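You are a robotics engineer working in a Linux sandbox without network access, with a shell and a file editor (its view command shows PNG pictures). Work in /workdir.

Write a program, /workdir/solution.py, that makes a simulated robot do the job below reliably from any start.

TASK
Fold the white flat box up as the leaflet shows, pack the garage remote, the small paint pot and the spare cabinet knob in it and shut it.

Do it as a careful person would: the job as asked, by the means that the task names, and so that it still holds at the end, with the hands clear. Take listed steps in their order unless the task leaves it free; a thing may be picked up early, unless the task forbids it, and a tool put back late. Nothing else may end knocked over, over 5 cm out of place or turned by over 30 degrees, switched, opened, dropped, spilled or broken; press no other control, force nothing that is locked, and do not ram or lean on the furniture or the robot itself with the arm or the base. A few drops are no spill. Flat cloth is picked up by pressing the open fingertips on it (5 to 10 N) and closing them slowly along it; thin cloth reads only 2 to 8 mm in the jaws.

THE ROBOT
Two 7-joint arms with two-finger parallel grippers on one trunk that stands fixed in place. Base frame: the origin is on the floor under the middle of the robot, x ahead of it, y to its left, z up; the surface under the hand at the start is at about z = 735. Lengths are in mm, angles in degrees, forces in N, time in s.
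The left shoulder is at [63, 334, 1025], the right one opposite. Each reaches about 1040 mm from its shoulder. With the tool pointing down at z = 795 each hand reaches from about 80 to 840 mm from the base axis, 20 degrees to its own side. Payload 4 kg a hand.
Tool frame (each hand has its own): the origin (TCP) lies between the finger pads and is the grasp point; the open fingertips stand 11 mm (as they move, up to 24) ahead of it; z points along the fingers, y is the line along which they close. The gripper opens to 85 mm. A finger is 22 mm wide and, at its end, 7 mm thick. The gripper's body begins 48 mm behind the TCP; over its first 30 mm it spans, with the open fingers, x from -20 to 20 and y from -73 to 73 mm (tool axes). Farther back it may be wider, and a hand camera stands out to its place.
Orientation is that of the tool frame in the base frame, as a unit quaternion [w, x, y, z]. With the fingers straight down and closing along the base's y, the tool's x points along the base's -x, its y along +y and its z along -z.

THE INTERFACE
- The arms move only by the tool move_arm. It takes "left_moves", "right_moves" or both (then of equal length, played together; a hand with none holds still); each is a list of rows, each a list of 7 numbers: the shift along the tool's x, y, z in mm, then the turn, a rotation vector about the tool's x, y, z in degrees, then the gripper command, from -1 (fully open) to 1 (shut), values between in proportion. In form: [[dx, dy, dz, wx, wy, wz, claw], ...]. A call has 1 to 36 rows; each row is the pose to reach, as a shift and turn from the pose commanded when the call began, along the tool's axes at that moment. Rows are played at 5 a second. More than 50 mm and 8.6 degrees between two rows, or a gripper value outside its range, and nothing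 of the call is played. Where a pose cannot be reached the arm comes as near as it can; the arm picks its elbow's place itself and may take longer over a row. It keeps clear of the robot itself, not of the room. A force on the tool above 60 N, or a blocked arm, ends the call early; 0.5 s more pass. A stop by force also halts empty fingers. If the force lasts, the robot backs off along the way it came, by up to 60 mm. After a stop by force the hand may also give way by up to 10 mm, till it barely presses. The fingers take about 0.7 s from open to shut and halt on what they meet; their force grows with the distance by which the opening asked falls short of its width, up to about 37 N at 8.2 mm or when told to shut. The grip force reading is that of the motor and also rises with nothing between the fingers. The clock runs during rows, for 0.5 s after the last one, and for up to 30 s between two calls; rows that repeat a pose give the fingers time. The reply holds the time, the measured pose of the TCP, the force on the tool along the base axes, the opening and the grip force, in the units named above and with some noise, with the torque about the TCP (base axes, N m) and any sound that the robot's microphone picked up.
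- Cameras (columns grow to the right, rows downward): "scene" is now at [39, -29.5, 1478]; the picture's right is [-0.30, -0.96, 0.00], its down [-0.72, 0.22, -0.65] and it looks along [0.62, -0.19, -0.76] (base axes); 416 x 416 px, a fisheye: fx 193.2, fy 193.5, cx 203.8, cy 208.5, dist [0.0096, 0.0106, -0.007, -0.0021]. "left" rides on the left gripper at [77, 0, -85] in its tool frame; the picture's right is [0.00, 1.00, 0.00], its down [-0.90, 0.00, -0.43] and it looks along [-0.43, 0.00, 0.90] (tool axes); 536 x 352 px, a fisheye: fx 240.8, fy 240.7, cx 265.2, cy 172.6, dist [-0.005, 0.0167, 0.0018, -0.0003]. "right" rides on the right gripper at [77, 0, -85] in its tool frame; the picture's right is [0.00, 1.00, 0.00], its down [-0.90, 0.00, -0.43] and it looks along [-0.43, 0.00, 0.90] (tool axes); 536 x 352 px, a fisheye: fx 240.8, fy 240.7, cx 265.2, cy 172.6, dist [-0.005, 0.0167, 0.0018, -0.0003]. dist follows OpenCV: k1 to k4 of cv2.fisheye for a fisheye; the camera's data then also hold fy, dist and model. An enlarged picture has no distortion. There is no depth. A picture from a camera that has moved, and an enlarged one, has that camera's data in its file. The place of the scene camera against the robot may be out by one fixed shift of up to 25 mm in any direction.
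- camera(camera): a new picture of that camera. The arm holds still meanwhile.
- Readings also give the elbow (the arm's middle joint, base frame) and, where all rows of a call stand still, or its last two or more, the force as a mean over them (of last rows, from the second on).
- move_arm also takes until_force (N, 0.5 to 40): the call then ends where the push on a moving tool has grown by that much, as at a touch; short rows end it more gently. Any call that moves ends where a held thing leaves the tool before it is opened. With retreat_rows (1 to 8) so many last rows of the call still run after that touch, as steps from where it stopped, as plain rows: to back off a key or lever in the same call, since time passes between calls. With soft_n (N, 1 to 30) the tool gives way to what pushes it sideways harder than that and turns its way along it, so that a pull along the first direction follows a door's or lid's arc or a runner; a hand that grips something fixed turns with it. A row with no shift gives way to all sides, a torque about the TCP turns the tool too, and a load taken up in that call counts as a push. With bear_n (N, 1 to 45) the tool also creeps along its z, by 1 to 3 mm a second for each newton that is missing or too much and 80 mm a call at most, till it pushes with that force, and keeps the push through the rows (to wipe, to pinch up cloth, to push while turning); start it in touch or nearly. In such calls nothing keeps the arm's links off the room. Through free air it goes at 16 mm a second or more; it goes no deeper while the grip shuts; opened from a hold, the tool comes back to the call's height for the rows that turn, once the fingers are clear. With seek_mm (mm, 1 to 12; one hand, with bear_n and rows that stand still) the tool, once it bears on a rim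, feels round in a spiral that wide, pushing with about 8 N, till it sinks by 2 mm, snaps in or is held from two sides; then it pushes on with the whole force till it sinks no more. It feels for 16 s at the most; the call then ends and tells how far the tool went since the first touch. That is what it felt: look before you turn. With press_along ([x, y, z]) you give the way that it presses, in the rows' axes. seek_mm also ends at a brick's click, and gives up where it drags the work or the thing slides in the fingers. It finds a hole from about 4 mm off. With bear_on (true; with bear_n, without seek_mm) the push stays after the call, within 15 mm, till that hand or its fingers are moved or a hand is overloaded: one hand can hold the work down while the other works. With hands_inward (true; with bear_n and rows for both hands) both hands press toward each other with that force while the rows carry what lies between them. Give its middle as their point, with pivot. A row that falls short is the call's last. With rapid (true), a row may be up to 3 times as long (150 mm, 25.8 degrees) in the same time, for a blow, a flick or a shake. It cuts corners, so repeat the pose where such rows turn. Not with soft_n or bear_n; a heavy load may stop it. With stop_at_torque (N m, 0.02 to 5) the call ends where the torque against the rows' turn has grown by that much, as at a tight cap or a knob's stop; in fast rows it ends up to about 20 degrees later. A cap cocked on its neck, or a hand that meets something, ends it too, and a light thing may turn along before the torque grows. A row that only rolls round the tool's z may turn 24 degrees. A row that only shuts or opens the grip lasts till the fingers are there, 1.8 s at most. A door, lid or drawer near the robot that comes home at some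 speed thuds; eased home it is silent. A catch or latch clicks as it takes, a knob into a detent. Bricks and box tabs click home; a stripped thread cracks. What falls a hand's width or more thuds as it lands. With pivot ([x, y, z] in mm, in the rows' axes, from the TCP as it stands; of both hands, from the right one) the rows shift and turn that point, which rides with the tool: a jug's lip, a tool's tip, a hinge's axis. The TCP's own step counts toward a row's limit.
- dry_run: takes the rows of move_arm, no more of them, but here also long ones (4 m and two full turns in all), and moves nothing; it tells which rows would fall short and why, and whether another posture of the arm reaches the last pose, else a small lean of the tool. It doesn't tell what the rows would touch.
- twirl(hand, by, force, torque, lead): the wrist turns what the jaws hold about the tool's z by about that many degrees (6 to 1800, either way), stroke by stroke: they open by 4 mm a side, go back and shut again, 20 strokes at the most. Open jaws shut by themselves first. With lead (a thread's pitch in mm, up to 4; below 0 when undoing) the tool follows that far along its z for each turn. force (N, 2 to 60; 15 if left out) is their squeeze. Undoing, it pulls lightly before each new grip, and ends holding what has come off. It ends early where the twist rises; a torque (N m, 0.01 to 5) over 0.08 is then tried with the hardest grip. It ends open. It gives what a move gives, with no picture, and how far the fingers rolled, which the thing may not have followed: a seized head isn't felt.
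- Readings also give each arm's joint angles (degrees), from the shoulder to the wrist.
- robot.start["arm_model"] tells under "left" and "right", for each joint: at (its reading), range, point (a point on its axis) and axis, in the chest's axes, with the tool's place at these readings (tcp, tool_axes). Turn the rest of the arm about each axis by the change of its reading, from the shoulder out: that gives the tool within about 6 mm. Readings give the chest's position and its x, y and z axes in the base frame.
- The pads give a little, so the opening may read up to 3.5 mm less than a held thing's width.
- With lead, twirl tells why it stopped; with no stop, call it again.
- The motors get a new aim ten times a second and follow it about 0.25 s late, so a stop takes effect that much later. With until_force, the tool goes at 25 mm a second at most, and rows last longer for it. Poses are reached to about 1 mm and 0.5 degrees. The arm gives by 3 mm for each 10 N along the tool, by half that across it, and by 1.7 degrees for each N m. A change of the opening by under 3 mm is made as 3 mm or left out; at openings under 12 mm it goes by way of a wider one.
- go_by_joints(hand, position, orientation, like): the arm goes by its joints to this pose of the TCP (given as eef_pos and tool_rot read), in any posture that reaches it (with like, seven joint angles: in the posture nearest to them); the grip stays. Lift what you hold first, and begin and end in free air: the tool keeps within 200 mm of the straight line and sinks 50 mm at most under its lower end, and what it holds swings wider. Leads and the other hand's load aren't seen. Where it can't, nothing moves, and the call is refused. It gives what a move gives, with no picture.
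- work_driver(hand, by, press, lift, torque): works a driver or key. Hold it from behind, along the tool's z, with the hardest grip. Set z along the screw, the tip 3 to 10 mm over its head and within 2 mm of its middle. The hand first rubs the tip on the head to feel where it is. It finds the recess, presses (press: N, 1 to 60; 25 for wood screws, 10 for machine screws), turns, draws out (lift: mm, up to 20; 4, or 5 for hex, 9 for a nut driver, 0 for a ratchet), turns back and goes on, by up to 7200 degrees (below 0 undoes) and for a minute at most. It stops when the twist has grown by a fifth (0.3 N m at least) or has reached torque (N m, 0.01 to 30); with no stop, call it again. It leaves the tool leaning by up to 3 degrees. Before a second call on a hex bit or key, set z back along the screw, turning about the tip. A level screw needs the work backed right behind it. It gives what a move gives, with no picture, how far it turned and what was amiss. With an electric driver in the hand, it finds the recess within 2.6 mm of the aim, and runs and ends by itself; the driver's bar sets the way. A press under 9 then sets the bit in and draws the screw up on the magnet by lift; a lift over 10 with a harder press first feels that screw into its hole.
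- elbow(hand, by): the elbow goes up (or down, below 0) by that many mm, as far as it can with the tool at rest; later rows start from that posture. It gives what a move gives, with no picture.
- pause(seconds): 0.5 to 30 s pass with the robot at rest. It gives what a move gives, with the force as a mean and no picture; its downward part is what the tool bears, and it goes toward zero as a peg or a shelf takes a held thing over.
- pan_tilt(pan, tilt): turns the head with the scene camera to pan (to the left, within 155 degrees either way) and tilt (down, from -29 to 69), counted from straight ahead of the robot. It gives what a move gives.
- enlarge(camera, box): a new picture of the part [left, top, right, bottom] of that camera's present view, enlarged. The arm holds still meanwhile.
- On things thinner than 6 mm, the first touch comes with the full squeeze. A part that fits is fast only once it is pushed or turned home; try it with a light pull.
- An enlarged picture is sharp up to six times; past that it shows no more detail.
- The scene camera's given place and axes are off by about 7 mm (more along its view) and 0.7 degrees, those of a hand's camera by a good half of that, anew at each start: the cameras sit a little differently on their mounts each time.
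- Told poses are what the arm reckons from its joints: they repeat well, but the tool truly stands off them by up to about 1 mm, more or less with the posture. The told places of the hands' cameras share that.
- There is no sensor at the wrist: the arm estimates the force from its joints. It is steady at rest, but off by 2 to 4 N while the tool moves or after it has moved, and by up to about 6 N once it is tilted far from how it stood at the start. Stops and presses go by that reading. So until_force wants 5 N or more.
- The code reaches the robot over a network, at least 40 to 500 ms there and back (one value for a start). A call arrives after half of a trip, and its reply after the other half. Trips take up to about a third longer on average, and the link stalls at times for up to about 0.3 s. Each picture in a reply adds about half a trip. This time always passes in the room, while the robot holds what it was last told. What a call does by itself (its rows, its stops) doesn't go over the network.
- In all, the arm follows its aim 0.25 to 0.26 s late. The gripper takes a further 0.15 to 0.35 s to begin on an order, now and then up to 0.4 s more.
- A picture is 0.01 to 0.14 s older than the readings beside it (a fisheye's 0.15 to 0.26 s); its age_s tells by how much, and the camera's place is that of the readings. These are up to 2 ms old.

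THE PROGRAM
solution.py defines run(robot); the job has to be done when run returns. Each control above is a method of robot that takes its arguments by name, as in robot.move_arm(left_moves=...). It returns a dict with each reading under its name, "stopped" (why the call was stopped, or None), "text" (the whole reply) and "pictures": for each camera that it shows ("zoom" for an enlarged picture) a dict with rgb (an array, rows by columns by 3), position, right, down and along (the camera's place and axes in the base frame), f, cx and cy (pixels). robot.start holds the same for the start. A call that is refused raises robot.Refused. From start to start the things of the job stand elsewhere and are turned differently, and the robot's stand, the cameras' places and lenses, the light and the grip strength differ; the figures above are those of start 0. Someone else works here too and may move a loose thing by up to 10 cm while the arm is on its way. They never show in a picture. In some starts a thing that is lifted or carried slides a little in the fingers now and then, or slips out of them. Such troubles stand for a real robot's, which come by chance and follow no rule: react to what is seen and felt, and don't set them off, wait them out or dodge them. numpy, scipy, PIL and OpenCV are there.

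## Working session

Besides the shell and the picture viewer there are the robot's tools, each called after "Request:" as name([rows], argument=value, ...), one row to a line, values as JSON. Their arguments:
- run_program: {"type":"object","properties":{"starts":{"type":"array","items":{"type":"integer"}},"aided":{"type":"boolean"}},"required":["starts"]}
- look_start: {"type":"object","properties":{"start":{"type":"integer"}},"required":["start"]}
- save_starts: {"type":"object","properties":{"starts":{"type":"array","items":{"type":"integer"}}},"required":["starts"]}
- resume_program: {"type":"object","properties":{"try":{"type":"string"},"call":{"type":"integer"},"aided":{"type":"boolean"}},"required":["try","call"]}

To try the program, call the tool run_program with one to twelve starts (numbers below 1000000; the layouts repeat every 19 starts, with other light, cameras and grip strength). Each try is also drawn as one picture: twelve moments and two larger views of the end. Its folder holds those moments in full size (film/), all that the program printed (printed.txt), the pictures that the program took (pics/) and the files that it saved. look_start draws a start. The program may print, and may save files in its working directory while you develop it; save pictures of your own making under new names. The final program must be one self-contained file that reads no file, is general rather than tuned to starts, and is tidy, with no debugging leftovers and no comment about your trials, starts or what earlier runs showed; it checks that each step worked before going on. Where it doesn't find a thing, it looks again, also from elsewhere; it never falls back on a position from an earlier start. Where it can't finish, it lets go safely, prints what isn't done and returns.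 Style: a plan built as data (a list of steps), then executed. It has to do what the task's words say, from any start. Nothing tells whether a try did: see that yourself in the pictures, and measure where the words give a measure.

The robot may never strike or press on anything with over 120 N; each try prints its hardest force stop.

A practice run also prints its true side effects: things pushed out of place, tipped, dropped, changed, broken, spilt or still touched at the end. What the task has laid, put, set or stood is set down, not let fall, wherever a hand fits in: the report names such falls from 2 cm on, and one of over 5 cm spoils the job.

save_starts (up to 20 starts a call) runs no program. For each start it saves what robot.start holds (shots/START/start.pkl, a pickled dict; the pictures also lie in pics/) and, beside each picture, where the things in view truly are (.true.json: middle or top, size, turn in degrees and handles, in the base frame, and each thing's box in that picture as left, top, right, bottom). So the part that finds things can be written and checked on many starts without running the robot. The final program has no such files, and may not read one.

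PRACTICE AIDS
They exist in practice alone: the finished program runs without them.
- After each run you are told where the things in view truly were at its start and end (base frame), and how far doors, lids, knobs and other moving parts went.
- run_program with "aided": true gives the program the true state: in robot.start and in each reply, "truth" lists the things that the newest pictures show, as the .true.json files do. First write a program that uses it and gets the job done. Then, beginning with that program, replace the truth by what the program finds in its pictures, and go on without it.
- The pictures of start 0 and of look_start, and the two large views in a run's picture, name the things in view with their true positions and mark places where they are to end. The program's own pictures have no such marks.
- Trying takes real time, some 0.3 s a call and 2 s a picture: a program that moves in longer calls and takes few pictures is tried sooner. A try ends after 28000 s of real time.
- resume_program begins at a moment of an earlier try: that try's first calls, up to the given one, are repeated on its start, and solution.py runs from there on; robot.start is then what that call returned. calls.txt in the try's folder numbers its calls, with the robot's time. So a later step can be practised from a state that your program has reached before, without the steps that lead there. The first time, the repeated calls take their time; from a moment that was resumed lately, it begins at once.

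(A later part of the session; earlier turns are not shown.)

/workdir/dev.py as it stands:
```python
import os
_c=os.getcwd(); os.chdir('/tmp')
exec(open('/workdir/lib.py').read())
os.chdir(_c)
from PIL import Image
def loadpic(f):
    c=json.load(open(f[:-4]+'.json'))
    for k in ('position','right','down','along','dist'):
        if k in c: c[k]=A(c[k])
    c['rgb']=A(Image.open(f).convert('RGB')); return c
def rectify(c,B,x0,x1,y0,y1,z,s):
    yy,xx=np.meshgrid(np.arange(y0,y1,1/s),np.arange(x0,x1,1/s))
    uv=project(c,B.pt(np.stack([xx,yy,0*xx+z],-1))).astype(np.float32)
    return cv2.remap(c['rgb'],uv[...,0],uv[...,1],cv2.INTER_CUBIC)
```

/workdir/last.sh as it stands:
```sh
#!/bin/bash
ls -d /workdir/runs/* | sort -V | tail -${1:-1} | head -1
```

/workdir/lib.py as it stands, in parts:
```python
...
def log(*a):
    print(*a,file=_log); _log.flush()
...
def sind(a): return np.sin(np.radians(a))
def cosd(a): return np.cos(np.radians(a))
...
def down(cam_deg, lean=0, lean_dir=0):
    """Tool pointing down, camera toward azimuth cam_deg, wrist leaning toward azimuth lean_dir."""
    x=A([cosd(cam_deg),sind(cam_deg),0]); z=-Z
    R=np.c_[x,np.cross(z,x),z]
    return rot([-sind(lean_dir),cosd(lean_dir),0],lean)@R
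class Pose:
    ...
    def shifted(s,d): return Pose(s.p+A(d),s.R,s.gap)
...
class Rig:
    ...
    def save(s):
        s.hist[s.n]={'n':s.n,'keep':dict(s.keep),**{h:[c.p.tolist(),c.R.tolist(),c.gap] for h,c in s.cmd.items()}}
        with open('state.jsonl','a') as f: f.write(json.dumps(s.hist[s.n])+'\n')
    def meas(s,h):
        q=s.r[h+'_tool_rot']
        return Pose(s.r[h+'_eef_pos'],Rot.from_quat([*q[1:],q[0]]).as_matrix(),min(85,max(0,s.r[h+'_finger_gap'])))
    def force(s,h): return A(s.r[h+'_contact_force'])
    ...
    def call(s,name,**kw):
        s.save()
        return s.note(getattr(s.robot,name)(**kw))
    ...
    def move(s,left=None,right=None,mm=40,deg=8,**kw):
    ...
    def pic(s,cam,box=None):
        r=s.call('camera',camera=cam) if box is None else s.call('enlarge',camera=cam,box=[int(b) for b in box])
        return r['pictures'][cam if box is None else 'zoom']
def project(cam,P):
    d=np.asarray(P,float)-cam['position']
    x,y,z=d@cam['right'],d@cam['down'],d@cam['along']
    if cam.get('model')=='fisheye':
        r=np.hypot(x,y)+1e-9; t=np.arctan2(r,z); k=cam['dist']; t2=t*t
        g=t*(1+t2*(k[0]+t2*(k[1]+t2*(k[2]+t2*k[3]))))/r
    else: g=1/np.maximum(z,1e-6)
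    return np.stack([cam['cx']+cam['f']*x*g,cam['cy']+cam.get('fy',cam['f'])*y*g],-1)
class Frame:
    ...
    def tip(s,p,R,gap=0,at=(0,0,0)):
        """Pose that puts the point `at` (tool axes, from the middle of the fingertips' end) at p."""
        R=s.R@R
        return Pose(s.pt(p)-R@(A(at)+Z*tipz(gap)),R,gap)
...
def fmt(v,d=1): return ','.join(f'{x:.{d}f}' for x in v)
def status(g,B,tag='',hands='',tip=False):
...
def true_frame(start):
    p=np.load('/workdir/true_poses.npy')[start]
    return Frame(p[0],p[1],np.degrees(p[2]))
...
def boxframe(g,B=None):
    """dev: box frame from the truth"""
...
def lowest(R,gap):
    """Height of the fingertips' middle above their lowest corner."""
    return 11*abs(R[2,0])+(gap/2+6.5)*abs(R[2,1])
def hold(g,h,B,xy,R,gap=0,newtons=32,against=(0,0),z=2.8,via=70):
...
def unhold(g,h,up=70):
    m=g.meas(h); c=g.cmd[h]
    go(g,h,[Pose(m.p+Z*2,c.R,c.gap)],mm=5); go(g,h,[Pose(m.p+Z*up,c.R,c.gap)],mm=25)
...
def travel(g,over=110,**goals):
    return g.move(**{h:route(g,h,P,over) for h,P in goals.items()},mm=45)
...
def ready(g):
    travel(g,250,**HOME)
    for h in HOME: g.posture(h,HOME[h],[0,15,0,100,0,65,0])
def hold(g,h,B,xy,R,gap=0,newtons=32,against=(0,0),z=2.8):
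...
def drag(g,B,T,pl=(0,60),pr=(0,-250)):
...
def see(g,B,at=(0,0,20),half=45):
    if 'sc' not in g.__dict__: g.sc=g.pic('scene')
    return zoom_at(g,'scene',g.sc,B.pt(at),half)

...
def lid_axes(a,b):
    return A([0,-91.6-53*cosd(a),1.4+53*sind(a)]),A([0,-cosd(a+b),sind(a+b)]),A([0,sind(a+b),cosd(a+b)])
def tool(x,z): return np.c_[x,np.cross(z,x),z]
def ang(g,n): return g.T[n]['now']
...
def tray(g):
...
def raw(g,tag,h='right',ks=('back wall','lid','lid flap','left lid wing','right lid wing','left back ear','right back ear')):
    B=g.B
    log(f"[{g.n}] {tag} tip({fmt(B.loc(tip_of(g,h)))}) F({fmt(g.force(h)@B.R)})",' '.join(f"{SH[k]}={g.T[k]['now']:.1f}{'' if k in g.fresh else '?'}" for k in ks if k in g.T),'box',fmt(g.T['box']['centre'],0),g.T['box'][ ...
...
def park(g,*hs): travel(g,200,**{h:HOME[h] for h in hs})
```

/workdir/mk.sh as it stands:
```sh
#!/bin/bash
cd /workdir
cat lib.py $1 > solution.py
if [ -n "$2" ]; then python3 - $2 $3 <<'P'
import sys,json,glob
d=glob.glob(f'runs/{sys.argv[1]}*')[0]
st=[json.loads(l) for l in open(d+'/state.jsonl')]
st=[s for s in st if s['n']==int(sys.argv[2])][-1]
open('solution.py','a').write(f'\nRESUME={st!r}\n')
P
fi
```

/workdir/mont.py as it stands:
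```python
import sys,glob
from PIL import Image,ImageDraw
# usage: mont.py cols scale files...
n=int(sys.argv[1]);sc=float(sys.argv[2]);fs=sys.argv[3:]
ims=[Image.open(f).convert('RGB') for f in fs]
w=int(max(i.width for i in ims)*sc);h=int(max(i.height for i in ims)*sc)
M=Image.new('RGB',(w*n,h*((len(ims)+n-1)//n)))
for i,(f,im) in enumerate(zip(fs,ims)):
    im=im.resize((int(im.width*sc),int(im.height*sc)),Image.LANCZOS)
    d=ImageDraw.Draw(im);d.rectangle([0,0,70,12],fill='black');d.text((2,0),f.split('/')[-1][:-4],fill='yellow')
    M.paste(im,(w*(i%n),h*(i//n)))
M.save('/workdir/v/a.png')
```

```bash
cd /workdir
cat > e13.py <<'E'
KS=('back wall','lid','lid flap','left lid wing','right lid wing')
def lid_tip(B,a,b,s,lean,fwd=0,dn=0):
    H,u,n=lid_axes(a,b); R=down(270,lean,270)
    return B.tip(H+s*u-n*(1.4+11*abs(R[:,0]@n))+Y*fwd+n*dn,R,0)
def run(robot):
    g=Rig(robot); g.pic('scene'); B=g.B=boxframe(g); park(g,'right')
    hold(g,'left',B,(0,-30),down(90,25,90),0,25); B=g.B=boxframe(g)
    def P(a,f,gap,r=20):
        H,u,n=lid_axes(a,0); d=u*cosd(f)+n*sind(f); return B.tip(H+172.9*u+r*d,tool(X,-d),gap)
    travel(g,right=P(0,56,40,70)); g.move(right=[P(0,56,40)]+[P(0,56,0)]*4,mm=20); raw(g,'pinched',ks=KS)
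    g.move(right=[P(a,56-a/6,0) for a in range(0,66,5)],mm=15); raw(g,'lifted',ks=KS)
    g.move(right=[P(a,56-a/6,0) for a in range(60,29,-5)]+[P(30,52,40)]*3+[P(30,52,40,70)],mm=20); g.pic('scene'); raw(g,'released',ks=KS)
    a0=ang(g,'back wall')
    travel(g,260,right=lid_tip(B,a0,0,215,55,dn=-25)); g.move(right=[lid_tip(B,a0,0,160,55,dn=-25)])
    w=[lid_tip(B,a,0,np.interp(a,[30,90],[160,150]),np.interp(a,[30,90],[55,35])) for a in range(int(a0)//5*5,91,5)]+[lid_tip(B,90,b,150,35) for b in (5,10,15)]
    g.move(right=w,mm=15); see(g,B,(0,-80,100),60); raw(g,'up',ks=KS); g.call('pause',seconds=10)
    g.move(right=w[::-1][:-2],mm=25); g.pic('scene'); raw(g,'rest',ks=KS)
    unhold(g,'left'); B=g.B=boxframe(g)
    hold(g,'left',B,(0,91),down(90,35,90),0,25,z=51); log('ready to close',g.n)
    g.move(right=w[2:-2],mm=15); raw(g,'up',ks=KS)
    g.move(right=[lid_tip(B,90,10,35,35,2)],mm=15); see(g,B,(0,-30,100),60); raw(g,'low',ks=KS)
    for bs in ((20,30),(40,50),(55,60)):
        g.move(right=[lid_tip(B,90,b,35,35-b/6,3) for b in bs],mm=3); raw(g,f'b{bs[-1]}',ks=KS)
    see(g,B,(0,0,70),45)
    g.move(right=[lid_tip(B,90,62,110,20)],mm=10); raw(g,'slid',ks=KS)
    for b in (68,72,76,80):
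        g.move(right=[lid_tip(B,90,b,110,20,2)],mm=3); raw(g,f'b{b}',ks=KS); log('    L',fmt(g.force('left')@B.R))
    see(g,B,(0,60,70),35); log('tucked',g.n)
    g.save()
E
./mk.sh e13.py 028 192
```

```text
(no output)
```

Request:
resume_program(try="028_start0", call=192, aided=true)

```text
start 0: the program ran to its end; ended at 608 s after 41 calls; force stops 0; side effects: owners box lid is still touched; owners box flap is still touched; picture: runs/029_start0/film.png
truly, at the start (base frame, mm): white flat box middle [483.0, 128.0, 736.0], turned -179.0 degrees; garage remote middle [586.0, 393.0, 743.0], turned -97.0 degrees; white flat box inside top [483.0, 126.0, 738.0], turned -179.0 degrees; small paint pot middle [445.0, -327.0, 748.0], turned 23.0 degrees; spare cabinet knob middle [460.0, 378.0, 747.0], turned -33.0 degrees; white flat box inner wall middle [480.0, 305.0, 736.0], turned to -0.0 degrees (shut 90.0, open 0.0); white flat box wall top middle [481.0, 276.0, 736.0], turned to -0.0 degrees (shut 90.0, open 0.0); white flat box front wall middle [481.0, 246.0, 736.0], turned to -0.0 degrees (shut 90.0, open 0.0); white flat box left front ear middle [594.0, 247.0, 736.0], turned to -0.0 degrees (shut 90.0, open 0.0); white flat box right front ear middle [368.0, 244.0, 736.0], turned to -0.0 degrees (shut 90.0, open 0.0); white flat box right back ear middle [371.0, 9.0, 736.0], turned to 0.0 degrees (shut 90.0, open 0.0); white flat box right lid wing middle [383.0, -108.0, 736.0], turned to 0.0 degrees (shut 90.0, open 0.0); white flat box back wall middle [484.0, 9.0, 736.0], turned to -0.0 degrees (shut 90.0, open 0.0); white flat box lid middle [485.0, -104.0, 736.0], turned to 0.0 degrees (shut 90.0, open 0.0);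 white flat box right side middle [369.0, 126.0, 736.0], turned to 0.0 degrees (shut 90.0, open 0.0); white flat box lid flap middle [487.0, -212.0, 736.0], turned to 0.0 degrees (shut 90.0, open 0.0)
truly, at the end (base frame, mm): white flat box middle [462.0, 101.0, 736.0], turned 180.0 degrees; garage remote middle [586.0, 393.0, 743.0], turned -97.0 degrees; white flat box inside top [462.0, 100.0, 738.0], turned 180.0 degrees; small paint pot middle [445.0, -314.0, 748.0], turned 25.0 degrees; spare cabinet knob middle [460.0, 378.0, 747.0], turned -33.0 degrees; white flat box wall top middle [462.0, 190.0, 790.0], turned to 89.9 degrees (shut 90.0, open 0.0); white flat box lid flap middle [462.0, 196.0, 821.0], turned to 28.9 degrees (shut 90.0, open 0.0); white flat box lid middle [462.0, 91.0, 808.0], turned to 80.9 degrees (shut 90.0, open 0.0); white flat box front wall middle [462.0, 193.0, 763.0], turned to 89.5 degrees (shut 90.0, open 0.0); white flat box inner wall middle [462.0, 186.0, 763.0], turned to 89.3 degrees (shut 90.0, open 0.0); white flat box left front ear middle [519.0, 190.0, 763.0], turned to 89.6 degrees (shut 90.0, open 0.0); white flat box left lid wing middle [543.0, 99.0, 789.0], turned to 92.9 degrees (shut 90.0, open 0.0); white flat box right lid wing middle [381.0, 99.0, 789.0], turned to 92.8 degrees (shut 90.0, open 0.0); white flat box left side middle [549.0, 101.0, 763.0], turned to 89.3 degrees (shut 90.0, open 0.0); white flat box right side middle [375.0, 101.0, 763.0], turned to 89.3 degrees (shut 90.0, open 0.0); white flat box back wall middle [462.0, 8.0, 763.0], turned to 86.6 degrees (shut 90.0, open 0.0)
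truly, parts that move: white flat box inner wall turns from 90 (shut) to 0 (open) degrees: -0 at the start, -0 to 89.3 on the way, 89.3 at the end; white flat box wall top turns from 90 (shut) to 0 (open) degrees: -0 at the start, -0 to 90 on the way, 89.9 at the end; white flat box front wall turns from 90 (shut) to 0 (open) degrees: -0 at the start, -0 to 90.5 on the way, 89.5 at the end; white flat box left front ear turns from 90 (shut) to 0 (open) degrees: -0 at the start, -0 to 90.9 on the way, 89.6 at the end; white flat box right front ear turns from 90 (shut) to 0 (open) degrees: -0 at the start, -0 to 90.8 on the way, 89.6 at the end; white flat box right back ear turns from 90 (shut) to 0 (open) degrees: 0 at the start, 0 to 93.2 on the way, 93.2 at the end; white flat box right lid wing turns from 90 (shut) to 0 (open) degrees: 0 at the start, 0 to 155.1 on the way, 92.8 at the end; white flat box back wall turns from 90 (shut) to 0 (open) degrees: -0 at the start, -0.1 to 90.6 on the way, 86.6 at the end
```

```bash
cd /workdir && D=$(./last.sh); cat $D/log.txt | cut -c1-200; python3 mont.py 2 1.0 $(ls $D/pics/*zoom.png | tail -4)
```

```text
   hold left F -0.3,0.3,23.4 e 3.9,-2.0,12.5
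[201] pinched tip(-1.6,-328.3,18.4) F(-1.3,-0.7,-0.2) BW=0.0 Lid=0.1 Fl=56.0 Lw=92.9? Rw=92.9? box 461,104,736 0
[202] lifted tip(-1.7,-181.0,224.5) F(-1.9,1.2,-0.9) BW=58.1 Lid=8.5 Fl=43.1 Lw=92.9? Rw=92.9? box 461,104,736 0
[204] released tip(-1.0,-297.0,184.5) F(0.2,1.2,0.7) BW=16.2 Lid=8.5? Fl=51.3 Lw=92.9? Rw=92.9? box 461,104,736 0
[209] up tip(-0.7,-61.6,201.7) F(-2.4,-2.3,0.4) BW=90.6 Lid=13.8 Fl=51.3 Lw=92.9? Rw=92.9 box 461,104,736 0
[212] rest tip(-0.8,-290.0,80.8) F(1.0,-2.6,0.3) BW=39.2 Lid=-0.2 Fl=51.3 Lw=92.9? Rw=92.9? box 461,104,736 0
   hold left F -1.4,3.3,22.5 e 2.6,1.3,10.9
ready to close 220
[221] up tip(-1.4,-89.1,205.3) F(1.0,-1.4,0.6) BW=39.0? Lid=5.9 Fl=51.3 Lw=92.9 Rw=92.9 box 461,105,736 0
[223] low tip(-0.7,-93.3,91.2) F(0.5,-3.9,2.3) BW=90.6 Lid=10.2 Fl=51.3? Lw=92.9 Rw=92.8 box 461,105,736 0
[224] b30 tip(-0.8,-79.1,88.3) F(0.3,-3.8,1.4) BW=90.6 Lid=30.1 Fl=51.3? Lw=92.9 Rw=92.8 box 461,104,737 0
[225] b50 tip(-0.7,-65.0,81.1) F(0.4,-2.3,1.9) BW=90.6 Lid=49.4 Fl=51.3 Lw=92.9? Rw=92.8 box 461,104,736 0
[226] b60 tip(-1.1,-59.9,74.5) F(-1.5,-1.5,1.5) BW=90.6 Lid=59.7 Fl=51.3 Lw=92.9? Rw=92.8 box 461,104,736 0
[228] slid tip(-1.6,4.0,108.4) F(-0.4,-1.2,1.7) BW=90.6 Lid=61.2 Fl=51.3 Lw=92.9 Rw=92.8 box 461,104,736 0
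[229] b68 tip(-1.3,11.7,97.3) F(0.6,-0.8,3.2) BW=90.6? Lid=67.5 Fl=51.3 Lw=92.9 Rw=92.8 box 461,104,736 0
    L -1.0,3.4,22.5
[230] b72 tip(-0.9,13.1,93.0) F(-0.2,-3.5,5.9) BW=90.6? Lid=69.7 Fl=48.6 Lw=92.9 Rw=92.8 box 461,104,736 0
    L -1.0,5.5,20.3
[231] b76 tip(-0.3,14.4,87.2) F(-1.7,-5.2,7.8) BW=90.6? Lid=73.5 Fl=42.8 Lw=92.9 Rw=92.8 box 461,103,737 0
    L 2.2,8.2,-4.0
[232] b80 tip(1.6,14.2,81.7) F(-1.3,-7.3,9.4) BW=90.6? Lid=80.9 Fl=29.0 Lw=92.9 Rw=92.8 box 462,101,736 0
    L 0.0,9.8,-3.3
tucked 233
```

View /workdir/v/a.png

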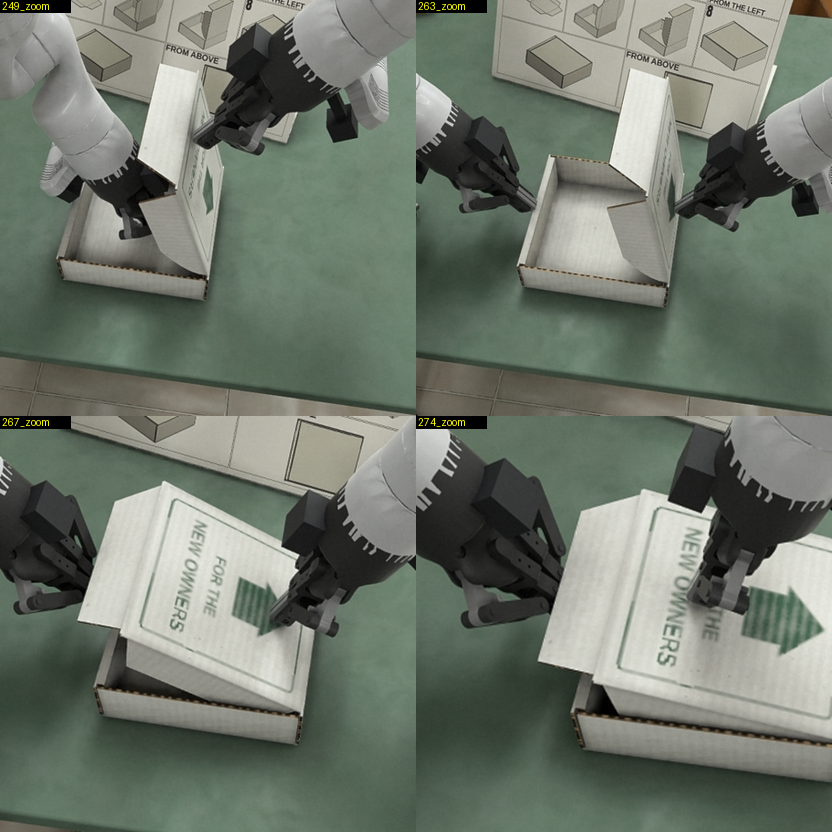

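```bash
cd /workdir
sed -n '1,4p' e13.py >> lib.py
cat > e14.py <<'E'
def flap_tip(B,b,f,r,off=0,lean=35):
    H,u,n=lid_axes(90,b); d=u*cosd(f)+n*sind(f); m=u*sind(f)-n*cosd(f)
    return B.tip(H+172.9*u+r*d+m*(1.4+off),down(90,lean,90),0,(-11,0,0))
def run(robot):
    g=Rig(robot); g.pic('scene'); B=g.B=boxframe(g)
    m=g.meas('left'); g.move(left=[m.shifted([0,0,2]),m.shifted([0,50,10]),flap_tip(B,60,51,24,40)],mm=15); raw(g,'left off',ks=KS); B=g.B=boxframe(g)
    g.move(left=[flap_tip(B,60,51,24,4)],mm=10)
    for b,f in ((62,65),(64,80),(66,95),(68,106),(72,106),(76,104),(79,100)):
        g.move(left=flap_tip(B,b,f,22),right=lid_tip(B,90,b,35,25,3),mm=2); raw(g,f'b{b} f{f}',ks=KS); log('    L',fmt(g.force('left')@B.R))
    see(g,B,(0,60,70),35); log('tucked',g.n)
    g.move(left=[g.cmd['left'].shifted([0,15,5]),g.cmd['left'].shifted([0,80,60])],mm=15); raw(g,'left away',ks=KS); B=g.B=boxframe(g)
    g.move(right=[lid_tip(B,90,79,145,15)],mm=10); raw(g,'slid',ks=KS)
    for b,dn in ((84,0),(88,0),(90,0),(90,4),(90,9)):
        g.move(right=[lid_tip(B,90,b,145,15,1,dn)],mm=3); raw(g,f'b{b}',ks=KS)
    g.move(right=g.cmd['right'].shifted([0,0,100]),mm=8); park(g,'right'); g.pic('scene'); raw(g,'free',ks=KS)
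    g.call('pause',seconds=20); see(g,B,(0,0,40),45); raw(g,'later',ks=KS)
    g.save()
E
./mk.sh e14.py 029 226
```

```text
(no output)
```

Request:
resume_program(try="029_start0", call=226, aided=true)

```text
start 0: the program ran to its end; ended at 658 s after 24 calls; force stops 0; side effects: owners box flap is still touched; picture: runs/030_start0/film.png
truly, at the start (base frame, mm): white flat box middle [483.0, 128.0, 736.0], turned -179.0 degrees; garage remote middle [586.0, 393.0, 743.0], turned -97.0 degrees; white flat box inside top [483.0, 126.0, 738.0], turned -179.0 degrees; small paint pot middle [445.0, -327.0, 748.0], turned 23.0 degrees; spare cabinet knob middle [460.0, 378.0, 747.0], turned -33.0 degrees; white flat box inner wall middle [480.0, 305.0, 736.0], turned to -0.0 degrees (shut 90.0, open 0.0); white flat box wall top middle [481.0, 276.0, 736.0], turned to -0.0 degrees (shut 90.0, open 0.0); white flat box front wall middle [481.0, 246.0, 736.0], turned to -0.0 degrees (shut 90.0, open 0.0); white flat box left front ear middle [594.0, 247.0, 736.0], turned to -0.0 degrees (shut 90.0, open 0.0); white flat box right front ear middle [368.0, 244.0, 736.0], turned to -0.0 degrees (shut 90.0, open 0.0); white flat box right back ear middle [371.0, 9.0, 736.0], turned to 0.0 degrees (shut 90.0, open 0.0); white flat box right lid wing middle [383.0, -108.0, 736.0], turned to 0.0 degrees (shut 90.0, open 0.0); white flat box back wall middle [484.0, 9.0, 736.0], turned to -0.0 degrees (shut 90.0, open 0.0); white flat box lid middle [485.0, -104.0, 736.0], turned to 0.0 degrees (shut 90.0, open 0.0); white flat box right side middle [369.0, 126.0, 736.0], turned to 0.0 degrees (shut 90.0, open 0.0); white flat box lid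 flap middle [487.0, -212.0, 736.0], turned to 0.0 degrees (shut 90.0, open 0.0)
truly, at the end (base frame, mm): white flat box middle [465.0, 195.0, 736.0], turned 179.0 degrees; white flat box inside top [465.0, 194.0, 738.0], turned 179.0 degrees; small paint pot middle [445.0, -314.0, 748.0], turned 25.0 degrees; spare cabinet knob middle [460.0, 378.0, 747.0], turned -33.0 degrees; white flat box lid flap middle [466.0, 277.0, 849.0], turned to 50.2 degrees (shut 90.0, open 0.0); white flat box wall top middle [466.0, 284.0, 790.0], turned to 90.0 degrees (shut 90.0, open 0.0); white flat box front wall middle [466.0, 287.0, 763.0], turned to 89.5 degrees (shut 90.0, open 0.0); white flat box inner wall middle [466.0, 280.0, 763.0], turned to 89.2 degrees (shut 90.0, open 0.0); white flat box lid middle [464.0, 179.0, 824.0], turned to 71.3 degrees (shut 90.0, open 0.0); white flat box right lid wing middle [384.0, 192.0, 806.0], turned to 92.7 degrees (shut 90.0, open 0.0); white flat box left lid wing middle [546.0, 189.0, 806.0], turned to 92.7 degrees (shut 90.0, open 0.0); white flat box right side middle [378.0, 197.0, 763.0], turned to 89.3 degrees (shut 90.0, open 0.0); white flat box left side middle [552.0, 194.0, 763.0], turned to 89.3 degrees (shut 90.0, open 0.0); white flat box back wall middle [463.0, 101.0, 763.0], turned to 85.2 degrees (shut 90.0, open 0.0); white flat box right back ear middle [406.0, 108.0, 763.0], turned to 89.4 degrees (shut 90.0, open 0.0); white flat box left back ear middle [520.0, 106.0, 763.0], turned to 89.4 degrees (shut 90.0, open 0.0)
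truly, parts that move: white flat box inner wall turns from 90 (shut) to 0 (open) degrees: -0 at the start, -0 to 89.3 on the way, 89.2 at the end; white flat box wall top turns from 90 (shut) to 0 (open) degrees: -0 at the start, -0 to 90 on the way, 90 at the end; white flat box front wall turns from 90 (shut) to 0 (open) degrees: -0 at the start, -0 to 90.2 on the way, 89.5 at the end; white flat box left front ear turns from 90 (shut) to 0 (open) degrees: -0 at the start, -0 to -0 on the way, -0 at the end; white flat box right front ear turns from 90 (shut) to 0 (open) degrees: -0 at the start, -0 to 89.9 on the way, 89.6 at the end; white flat box right back ear turns from 90 (shut) to 0 (open) degrees: 0 at the start, 0 to 93.2 on the way, 89.4 at the end; white flat box right lid wing turns from 90 (shut) to 0 (open) degrees: 0 at the start, 0 to 92.9 on the way, 92.7 at the end; white flat box back wall turns from 90 (shut) to 0 (open) degrees: -0 at the start, -0 to 90.6 on the way, 85.2 at the end
```

```bash
cd /workdir && D=$(./last.sh); cat $D/log.txt | cut -c1-200; python3 mont.py 2 1.0 $(ls $D/pics/*zoom.png | tail -2)
```

```text
[228] left off tip(-0.5,-58.9,74.9) F(-0.9,-0.3,1.8) BW=90.6 Lid=59.2 Fl=51.3 Lw=92.9 Rw=92.8 box 461,105,736 0
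[230] b62 f65 tip(-0.5,-59.1,72.8) F(-1.5,-0.5,1.1) BW=90.4 Lid=62.2 Fl=64.1 Lw=92.9 Rw=92.8 box 462,105,736 0
    L -0.1,1.8,0.7
[231] b64 f80 tip(-0.4,-58.3,71.8) F(-1.2,-1.9,2.4) BW=90.1 Lid=65.4 Fl=68.2 Lw=92.9 Rw=92.8 box 462,102,736 0
    L -0.3,3.0,1.8
[232] b66 f95 tip(-0.6,-58.0,71.2) F(-1.3,-2.6,2.1) BW=89.7 Lid=68.1 Fl=80.7 Lw=92.9 Rw=92.8 box 462,102,736 0
    L 0.7,2.9,1.8
[233] b68 f106 tip(-0.6,-57.8,70.9) F(-1.3,-3.6,3.1) BW=88.2 Lid=71.3 Fl=89.0 Lw=92.9 Rw=92.8 box 462,101,736 0
    L 0.1,4.2,1.3
[234] b72 f106 tip(-0.8,-56.6,68.8) F(-0.9,-2.4,3.6) BW=87.9 Lid=75.7 Fl=88.8 Lw=92.9 Rw=92.8 box 462,101,736 0
    L 0.1,3.1,0.3
[235] b76 f104 tip(-1.0,-56.3,68.3) F(-1.1,-3.9,5.2) BW=87.2 Lid=78.0 Fl=85.3 Lw=92.9 Rw=92.8 box 462,101,736 0
    L -0.1,4.2,2.9
[236] b79 f100 tip(-1.0,-55.9,68.4) F(-1.1,-4.0,6.9) BW=87.5 Lid=77.6 Fl=86.9 Lw=92.9 Rw=92.8 box 462,101,736 0
    L -0.1,4.7,3.8
tucked 238
[239] left away tip(-1.0,-54.4,66.0) F(0.1,-0.8,3.2) BW=88.6 Lid=80.6 Fl=56.8 Lw=92.9 Rw=92.8 box 462,101,736 0
[240] slid tip(-0.9,50.0,84.3) F(0.6,1.0,-0.6) BW=86.0 Lid=68.2 Fl=57.2 Lw=92.9 Rw=92.8 box 464,192,736 0
[241] b84 tip(-0.4,53.3,73.2) F(0.4,1.2,0.1) BW=86.4 Lid=76.8 Fl=56.8 Lw=92.9 Rw=92.8 box 465,192,736 0
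[242] b88 tip(-0.7,54.5,64.2) F(0.5,1.6,1.0) BW=87.1 Lid=85.7 Fl=56.8 Lw=92.7 Rw=92.7 box 465,192,736 0
[243] b90 tip(-0.7,55.1,62.1) F(-0.6,1.6,4.1) BW=87.7 Lid=87.4 Fl=46.0 Lw=92.7 Rw=92.7 box 465,192,736 0
[244] b90 tip(-0.6,55.5,61.0) F(-1.2,1.4,7.6) BW=88.0 Lid=88.2 Fl=37.6 Lw=92.7 Rw=92.7 box 465,192,736 0
[245] b90 tip(-0.6,56.9,60.2) F(-1.6,1.4,13.2) BW=89.4 Lid=87.8 Fl=30.5 Lw=92.7 Rw=92.7 box 465,192,736 0
[248] free tip(-55.9,-432.1,203.3) F(0.6,1.3,-0.3) BW=85.2 Lid=71.3 Fl=50.2 Lw=92.7 Rw=92.7 box 465,195,736 0
[250] later tip(-55.7,-431.8,203.3) F(0.7,1.2,-0.4) BW=85.2 Lid=71.3 Fl=50.2 Lw=92.7 Rw=92.7 box 465,195,736 0
```

View /workdir/v/a.png

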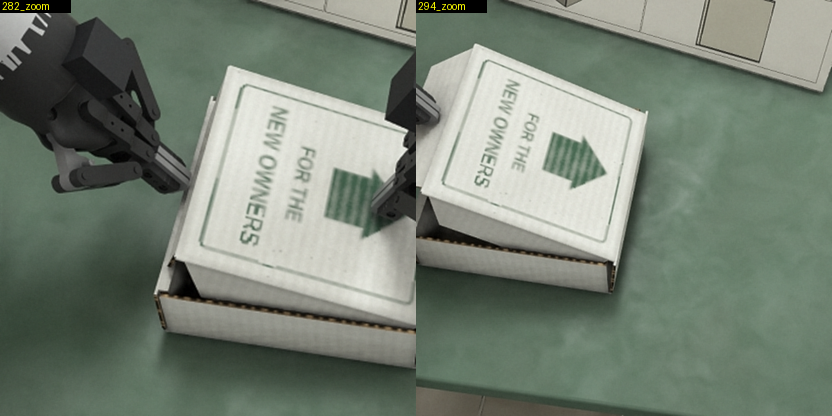

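```bash
cd /workdir && sed -n '1,3p' e14.py >> lib.py
cat > e14.py <<'E'
def run(robot):
    g=Rig(robot); g.pic('scene'); B=g.B=boxframe(g)
    g.move(left=[flap_tip(B,60,51,24,4)],mm=10)
    for b,f,r,off in ((62,70,26,-2),(63,90,26,-5),(64,105,26,-8),(65,112,24,-9),(68,112,22,-9),(72,110,20,-9),(76,106,18,-8),(79,100,16,-7)):
        g.move(left=flap_tip(B,b+2,f,r,off),right=lid_tip(B,90,b,35,25,4),mm=2); raw(g,f'b{b} f{f}',ks=KS); log('    L',fmt(g.force('left')@B.R))
    see(g,B,(0,60,70),35); log('tucked',g.n)
    g.move(left=[g.cmd['left'].shifted([0,15,3]),g.cmd['left'].shifted([0,25,50])],mm=10); raw(g,'left away',ks=KS); B=g.B=boxframe(g)
    R=down(90,15,90); P=lambda z:B.tip([0,60,z+lowest(R,0)],R,0)
    g.move(left=P(115),mm=15)
    for z in (75,65,58,53,48):
        g.move(left=P(z),right=lid_tip(B,90,np.interp(z,[56,85],[90,79]),35,25,4),mm=3); raw(g,f'z{z}',ks=KS); log('    L',fmt(g.force('left')@B.R))
    g.move(right=g.cmd['right'].shifted([0,-10,100]),mm=8); park(g,'right'); g.move(left=P(120),mm=4); park(g,'left'); g.pic('scene'); raw(g,'free',ks=KS)
    g.call('pause',seconds=20); see(g,B,(0,0,40),45); raw(g,'later',ks=KS)
    g.save()
E
./mk.sh e14.py 030 228
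```

```text
(no output)
```

Request:
resume_program(try="030_start0", call=228, aided=true)

```text
start 0: the program ran to its end; ended at 670 s after 26 calls; force stops 0; side effects: none; picture: runs/031_start0/film.png
truly, at the start (base frame, mm): white flat box middle [483.0, 128.0, 736.0], turned -179.0 degrees; garage remote middle [586.0, 393.0, 743.0], turned -97.0 degrees; white flat box inside top [483.0, 126.0, 738.0], turned -179.0 degrees; small paint pot middle [445.0, -327.0, 748.0], turned 23.0 degrees; spare cabinet knob middle [460.0, 378.0, 747.0], turned -33.0 degrees; white flat box inner wall middle [480.0, 305.0, 736.0], turned to -0.0 degrees (shut 90.0, open 0.0); white flat box wall top middle [481.0, 276.0, 736.0], turned to -0.0 degrees (shut 90.0, open 0.0); white flat box front wall middle [481.0, 246.0, 736.0], turned to -0.0 degrees (shut 90.0, open 0.0); white flat box left front ear middle [594.0, 247.0, 736.0], turned to -0.0 degrees (shut 90.0, open 0.0); white flat box right front ear middle [368.0, 244.0, 736.0], turned to -0.0 degrees (shut 90.0, open 0.0); white flat box right back ear middle [371.0, 9.0, 736.0], turned to 0.0 degrees (shut 90.0, open 0.0); white flat box right lid wing middle [383.0, -108.0, 736.0], turned to 0.0 degrees (shut 90.0, open 0.0); white flat box back wall middle [484.0, 9.0, 736.0], turned to -0.0 degrees (shut 90.0, open 0.0); white flat box lid middle [485.0, -104.0, 736.0], turned to 0.0 degrees (shut 90.0, open 0.0); white flat box right side middle [369.0, 126.0, 736.0], turned to 0.0 degrees (shut 90.0, open 0.0); white flat box lid flap middle [487.0, -212.0, 736.0], turned to 0.0 degrees (shut 90.0, open 0.0)
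truly, at the end (base frame, mm): white flat box middle [461.0, 99.0, 737.0], turned 179.0 degrees; garage remote middle [586.0, 393.0, 743.0], turned -97.0 degrees; white flat box inside top [461.0, 97.0, 738.0], turned 179.0 degrees; small paint pot middle [445.0, -314.0, 748.0], turned 25.0 degrees; spare cabinet knob middle [460.0, 378.0, 747.0], turned -33.0 degrees; white flat box wall top middle [463.0, 188.0, 790.0], turned to 90.0 degrees (shut 90.0, open 0.0); white flat box front wall middle [463.0, 191.0, 763.0], turned to 89.5 degrees (shut 90.0, open 0.0); white flat box inner wall middle [463.0, 184.0, 763.0], turned to 89.3 degrees (shut 90.0, open 0.0); white flat box lid flap middle [463.0, 179.0, 761.0], turned to 85.4 degrees (shut 90.0, open 0.0); white flat box lid middle [461.0, 92.0, 786.0], turned to 94.4 degrees (shut 90.0, open 0.0); white flat box right side middle [375.0, 101.0, 763.0], turned to 89.6 degrees (shut 90.0, open 0.0); white flat box right lid wing middle [380.0, 96.0, 765.0], turned to 92.4 degrees (shut 90.0, open 0.0); white flat box left lid wing middle [542.0, 93.0, 765.0], turned to 92.5 degrees (shut 90.0, open 0.0); white flat box left side middle [548.0, 98.0, 763.0], turned to 89.6 degrees (shut 90.0, open 0.0); white flat box right back ear middle [402.0, 12.0, 763.0], turned to 89.6 degrees (shut 90.0, open 0.0); white flat box back wall middle [460.0, 7.0, 763.0], turned to 87.8 degrees (shut 90.0, open 0.0)
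truly, parts that move: white flat box inner wall turns from 90 (shut) to 0 (open) degrees: -0 at the start, -0 to 89.3 on the way, 89.3 at the end; white flat box wall top turns from 90 (shut) to 0 (open) degrees: -0 at the start, -0 to 90 on the way, 90 at the end; white flat box front wall turns from 90 (shut) to 0 (open) degrees: -0 at the start, -0 to 90.5 on the way, 89.5 at the end; white flat box left front ear turns from 90 (shut) to 0 (open) degrees: -0 at the start, -0 to -0 on the way, -0 at the end; white flat box right front ear turns from 90 (shut) to 0 (open) degrees: -0 at the start, -0 to 89.6 on the way, 89.6 at the end; white flat box right back ear turns from 90 (shut) to 0 (open) degrees: 0 at the start, 0 to 93.2 on the way, 89.6 at the end; white flat box right lid wing turns from 90 (shut) to 0 (open) degrees: 0 at the start, 0 to 92.8 on the way, 92.4 at the end; white flat box back wall turns from 90 (shut) to 0 (open) degrees: -0 at the start, -0 to 90.6 on the way, 87.8 at the end
```

```bash
cd /workdir && D=$(./last.sh); cat $D/log.txt | cut -c1-200; python3 mont.py 2 1.0 $(ls $D/pics/*zoom.png | tail -2)
```

```text
[231] b62 f70 tip(-0.8,-58.2,73.1) F(-0.9,-0.0,-0.2) BW=90.5 Lid=64.7 Fl=63.4 Lw=92.9 Rw=92.8 box 461,100,736 0
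    L -0.0,1.1,1.4
[232] b63 f90 tip(-0.8,-58.0,72.9) F(-0.8,-2.0,2.1) BW=90.4 Lid=66.1 Fl=84.8 Lw=92.9 Rw=92.8 box 462,98,736 0
    L 0.9,2.8,1.2
[233] b64 f105 tip(-0.9,-58.0,72.8) F(-0.9,-3.0,2.4) BW=90.1 Lid=66.8 Fl=107.6 Lw=92.9 Rw=92.8 box 462,98,736 0
    L -0.3,4.8,0.4
[234] b65 f112 tip(-0.9,-58.1,72.7) F(-1.4,-3.4,4.4) BW=90.0 Lid=67.0 Fl=114.5 Lw=92.9 Rw=92.8 box 462,98,736 0
    L 1.4,5.2,0.1
[235] b68 f112 tip(-0.7,-57.2,71.9) F(-1.2,-3.1,3.7) BW=90.6 Lid=68.5 Fl=115.0 Lw=92.9 Rw=92.8 box 462,98,736 0
    L -0.0,2.2,1.3
[236] b72 f110 tip(-0.7,-56.5,70.0) F(-1.3,-2.9,3.4) BW=90.5 Lid=71.8 Fl=113.5 Lw=92.9 Rw=92.8 box 462,98,736 0
    L 0.6,3.5,1.0
[237] b76 f106 tip(-0.9,-55.4,68.1) F(-1.1,-2.8,3.2) BW=90.6 Lid=75.0 Fl=106.0 Lw=92.9 Rw=92.8 box 462,98,736 0
    L 1.0,2.4,0.3
[238] b79 f100 tip(-0.9,-54.6,66.9) F(-1.0,-2.7,3.1) BW=90.6 Lid=77.6 Fl=100.5 Lw=92.9 Rw=92.8 box 462,98,736 0
    L 1.6,1.8,-0.2
tucked 240
[241] left away tip(-1.0,-53.5,67.0) F(-0.5,-1.3,3.2) BW=90.5 Lid=77.6 Fl=96.8 Lw=92.9 Rw=92.8 box 461,99,736 0
[243] z75 tip(-0.6,-53.9,63.6) F(-1.2,1.4,0.7) BW=87.1 Lid=86.2 Fl=91.3 Lw=92.6 Rw=92.5 box 461,99,736 0
    L 0.5,1.1,0.1
[244] z65 tip(-0.6,-53.5,62.4) F(-0.6,0.6,-0.1) BW=87.4 Lid=89.3 Fl=89.7 Lw=92.5 Rw=92.5 box 461,99,736 0
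    L -1.1,-0.6,0.4
[245] z58 tip(-1.0,-52.7,61.1) F(-0.7,0.7,0.0) BW=87.6 Lid=91.5 Fl=88.1 Lw=92.5 Rw=92.4 box 461,99,736 0
    L -0.3,-0.2,0.6
[246] z53 tip(-1.1,-52.5,60.2) F(-0.2,1.2,-0.2) BW=87.7 Lid=93.3 Fl=86.5 Lw=92.5 Rw=92.4 box 461,99,736 0
    L -0.5,-0.1,0.6
[247] z48 tip(-1.1,-52.5,60.4) F(-0.2,1.2,-0.2) BW=87.9 Lid=94.3 Fl=85.5 Lw=92.5 Rw=92.4 box 461,99,736 0
    L -0.3,-0.2,2.2
[252] free tip(-54.5,-430.3,203.3) F(0.9,-0.1,0.5) BW=87.8 Lid=94.4 Fl=85.4 Lw=92.5 Rw=92.4 box 461,99,737 0
[254] later tip(-54.5,-430.3,203.3) F(1.0,-0.1,0.5) BW=87.8 Lid=94.4 Fl=85.4 Lw=92.5 Rw=92.4 box 461,99,737 0
```

View /workdir/v/a.png

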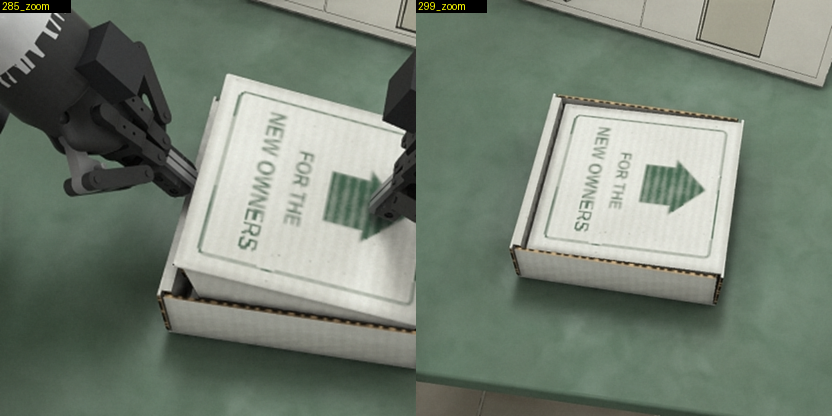

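```bash
cd /workdir
cat > lay.py <<'E'
from dev import *
import glob
tp=np.load('true_poses.npy'); tiles=[]
for s in range(19):
    c=loadpic(f'shots/{s}/pics/000_scene.png')
    yy,xx=np.meshgrid(np.arange(800,-800,-5.),np.arange(1100,100,-5.))
    uv=project(c,np.stack([xx,yy,0*xx+735],-1)).astype(np.float32)
    im=cv2.remap(c['rgb'],uv[...,0],uv[...,1],cv2.INTER_CUBIC).copy()
    for x in (300,400,500,600,700): cv2.line(im,(0,(1100-x)//5),(8,(1100-x)//5),(255,0,0),1)
    cv2.putText(im,str(s),(12,14),0,.5,(255,255,0),2); tiles.append(im)
    T={}
    for cam in ('scene','left','right'):
        t=json.load(open(f'shots/{s}/pics/000_{cam}.true.json'))
        for x in (t if isinstance(t,list) else t['things']): T[x['name']]=x
    B=Frame(tp[s,0],tp[s,1],np.degrees(tp[s,2]))
    print(s,fmt(B.o[:2],0),f'{B.th:.0f}',T['white flat box']['size'] if 'white flat box' in T else '',*[f"{n.split()[-1]}({fmt(T[n]['centre'][:2],0)})" for n in ('garage remote','small paint pot','spare cabinet knob') if n in T],[n for n in T if not n.startswith('white') and n not in ('garage remote','small paint pot','spare cabinet knob')])
tiles.append(0*tiles[0])
Image.fromarray(np.vstack([np.hstack(tiles[i:i+4]) for i in range(0,20,4)])).save('v/a.png')
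E
python3 lay.py
```

```text
0 483,128 1 [173.0, 183.0, 3.0] remote(586,393) pot(445,-327) knob(460,378) []
1 480,101 -0 [173.0, 183.0, 3.0] remote(434,436) pot(645,-282) knob(735,321) ['leaflet']
2 501,171 1 [173.0, 183.0, 3.0] remote(578,465) pot(629,-362) knob(403,423) []
3 480,173 -27 [173.0, 183.0, 3.0] remote(391,456) pot(536,-186) knob(458,462) []
4 477,-38 19 [173.0, 183.0, 3.0] remote(453,250) pot(641,-450) knob(583,241) ['leaflet']
5 504,-5 -6 [173.0, 183.0, 3.0] remote(589,295) pot(399,-454) knob(671,170) []
6 519,78 19 [173.0, 183.0, 3.0] remote(670,353) pot(738,-352) knob(406,397) []
7 441,190 32 [173.0, 183.0, 3.0] remote(533,434) pot(634,-267) knob(621,348) []
8 453,175 2 [173.0, 183.0, 3.0] remote(496,519) pot(572,-372) knob(592,506) []
9 468,171 -1 [173.0, 183.0, 3.0] remote(356,446) pot(720,-228) knob(533,563) []
10 437,45 -10 [173.0, 183.0, 3.0] remote(383,394) pot(572,-260) knob(286,189) []
11 382,68 5 [173.0, 183.0, 3.0] remote(650,413) pot(493,-424) knob(532,368) []
12 433,183 -9 [173.0, 183.0, 3.0] remote(495,456) pot(520,-408) knob(584,455) []
13 458,96 20 [173.0, 183.0, 3.0] remote(659,288) pot(560,-407) knob(543,373) []
14 481,73 -21 [173.0, 183.0, 3.0] remote(438,339) pot(449,-503) knob(602,314) []
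15 585,58 -16 [173.0, 183.0, 3.0] remote(617,343) pot(762,-371) knob(479,293) []
16 500,71 23 [173.0, 183.0, 3.0] remote(417,379) pot(539,-398) knob(551,333) []
17 440,-1 -32 [173.0, 183.0, 3.0] remote(622,358) pot(435,-384) knob(394,300) ['leaflet']
18 452,52 -18 [173.0, 183.0, 3.0] remote(633,207) pot(598,-380) knob(539,378) ['leaflet']
```

View /workdir/v/a.png

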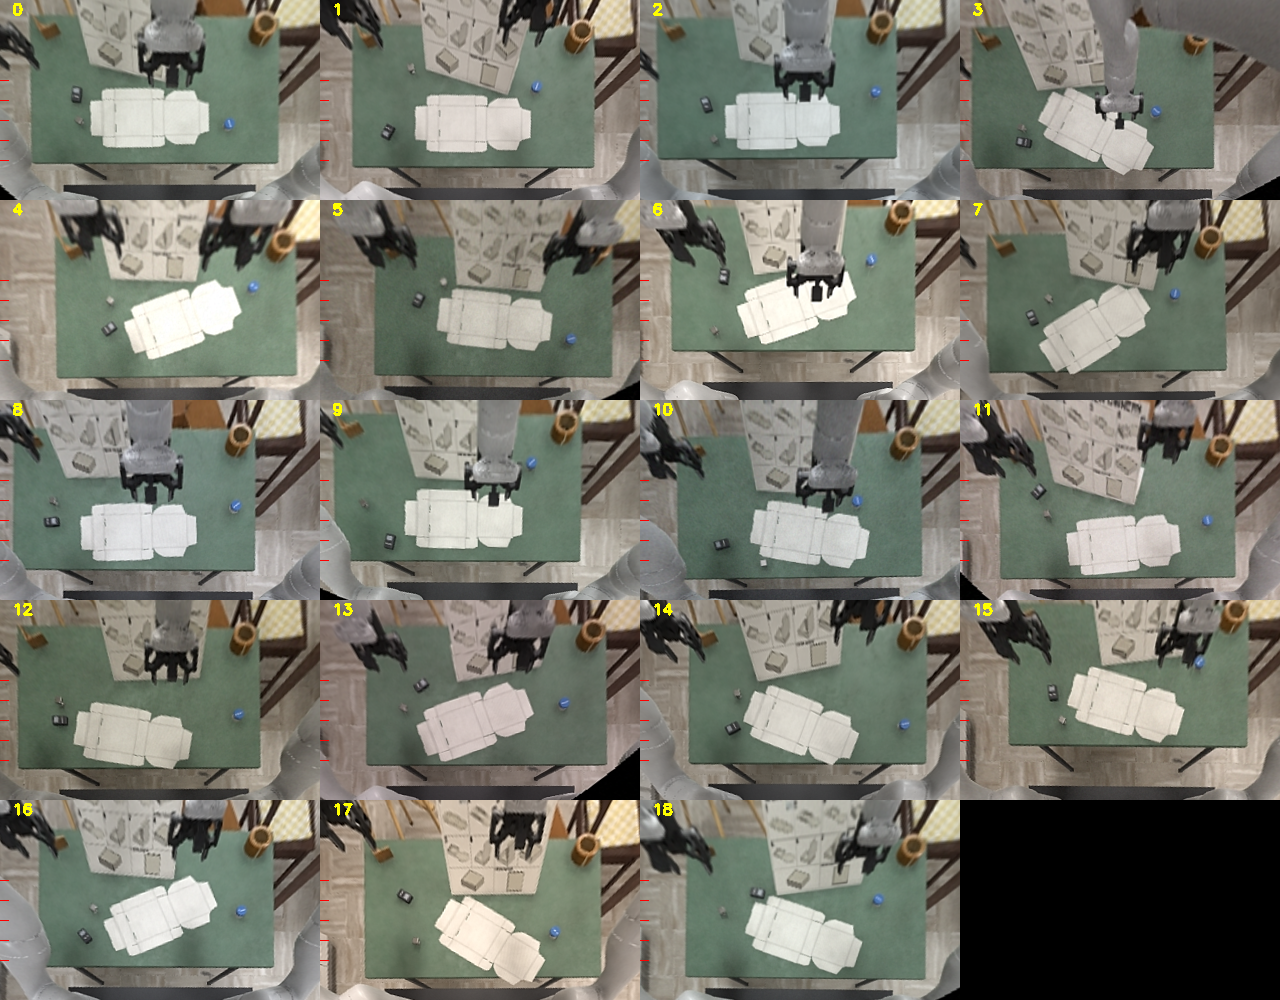

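```bash
cd /workdir && cat > e15.py <<'E'
def run(robot):
    g=Rig(robot); 
    g.call('pan_tilt',pan=8,tilt=58)
    ready(g); g.pic('scene'); B=g.B=boxframe(g)
    drag(g,B,Frame(440,70,0)); see(g,B); status(g,B,'after drag')
    tray(g); park(g,'left','right'); B=boxframe(g)
    hold(g,'left',B,(0,88),down(0),0,30,z=55.8); unhold(g,'left'); park(g,'left'); see(g,B); status(g,B,'seated')
    g.save()
E
./mk.sh e15.py
```

```text
(no output)
```

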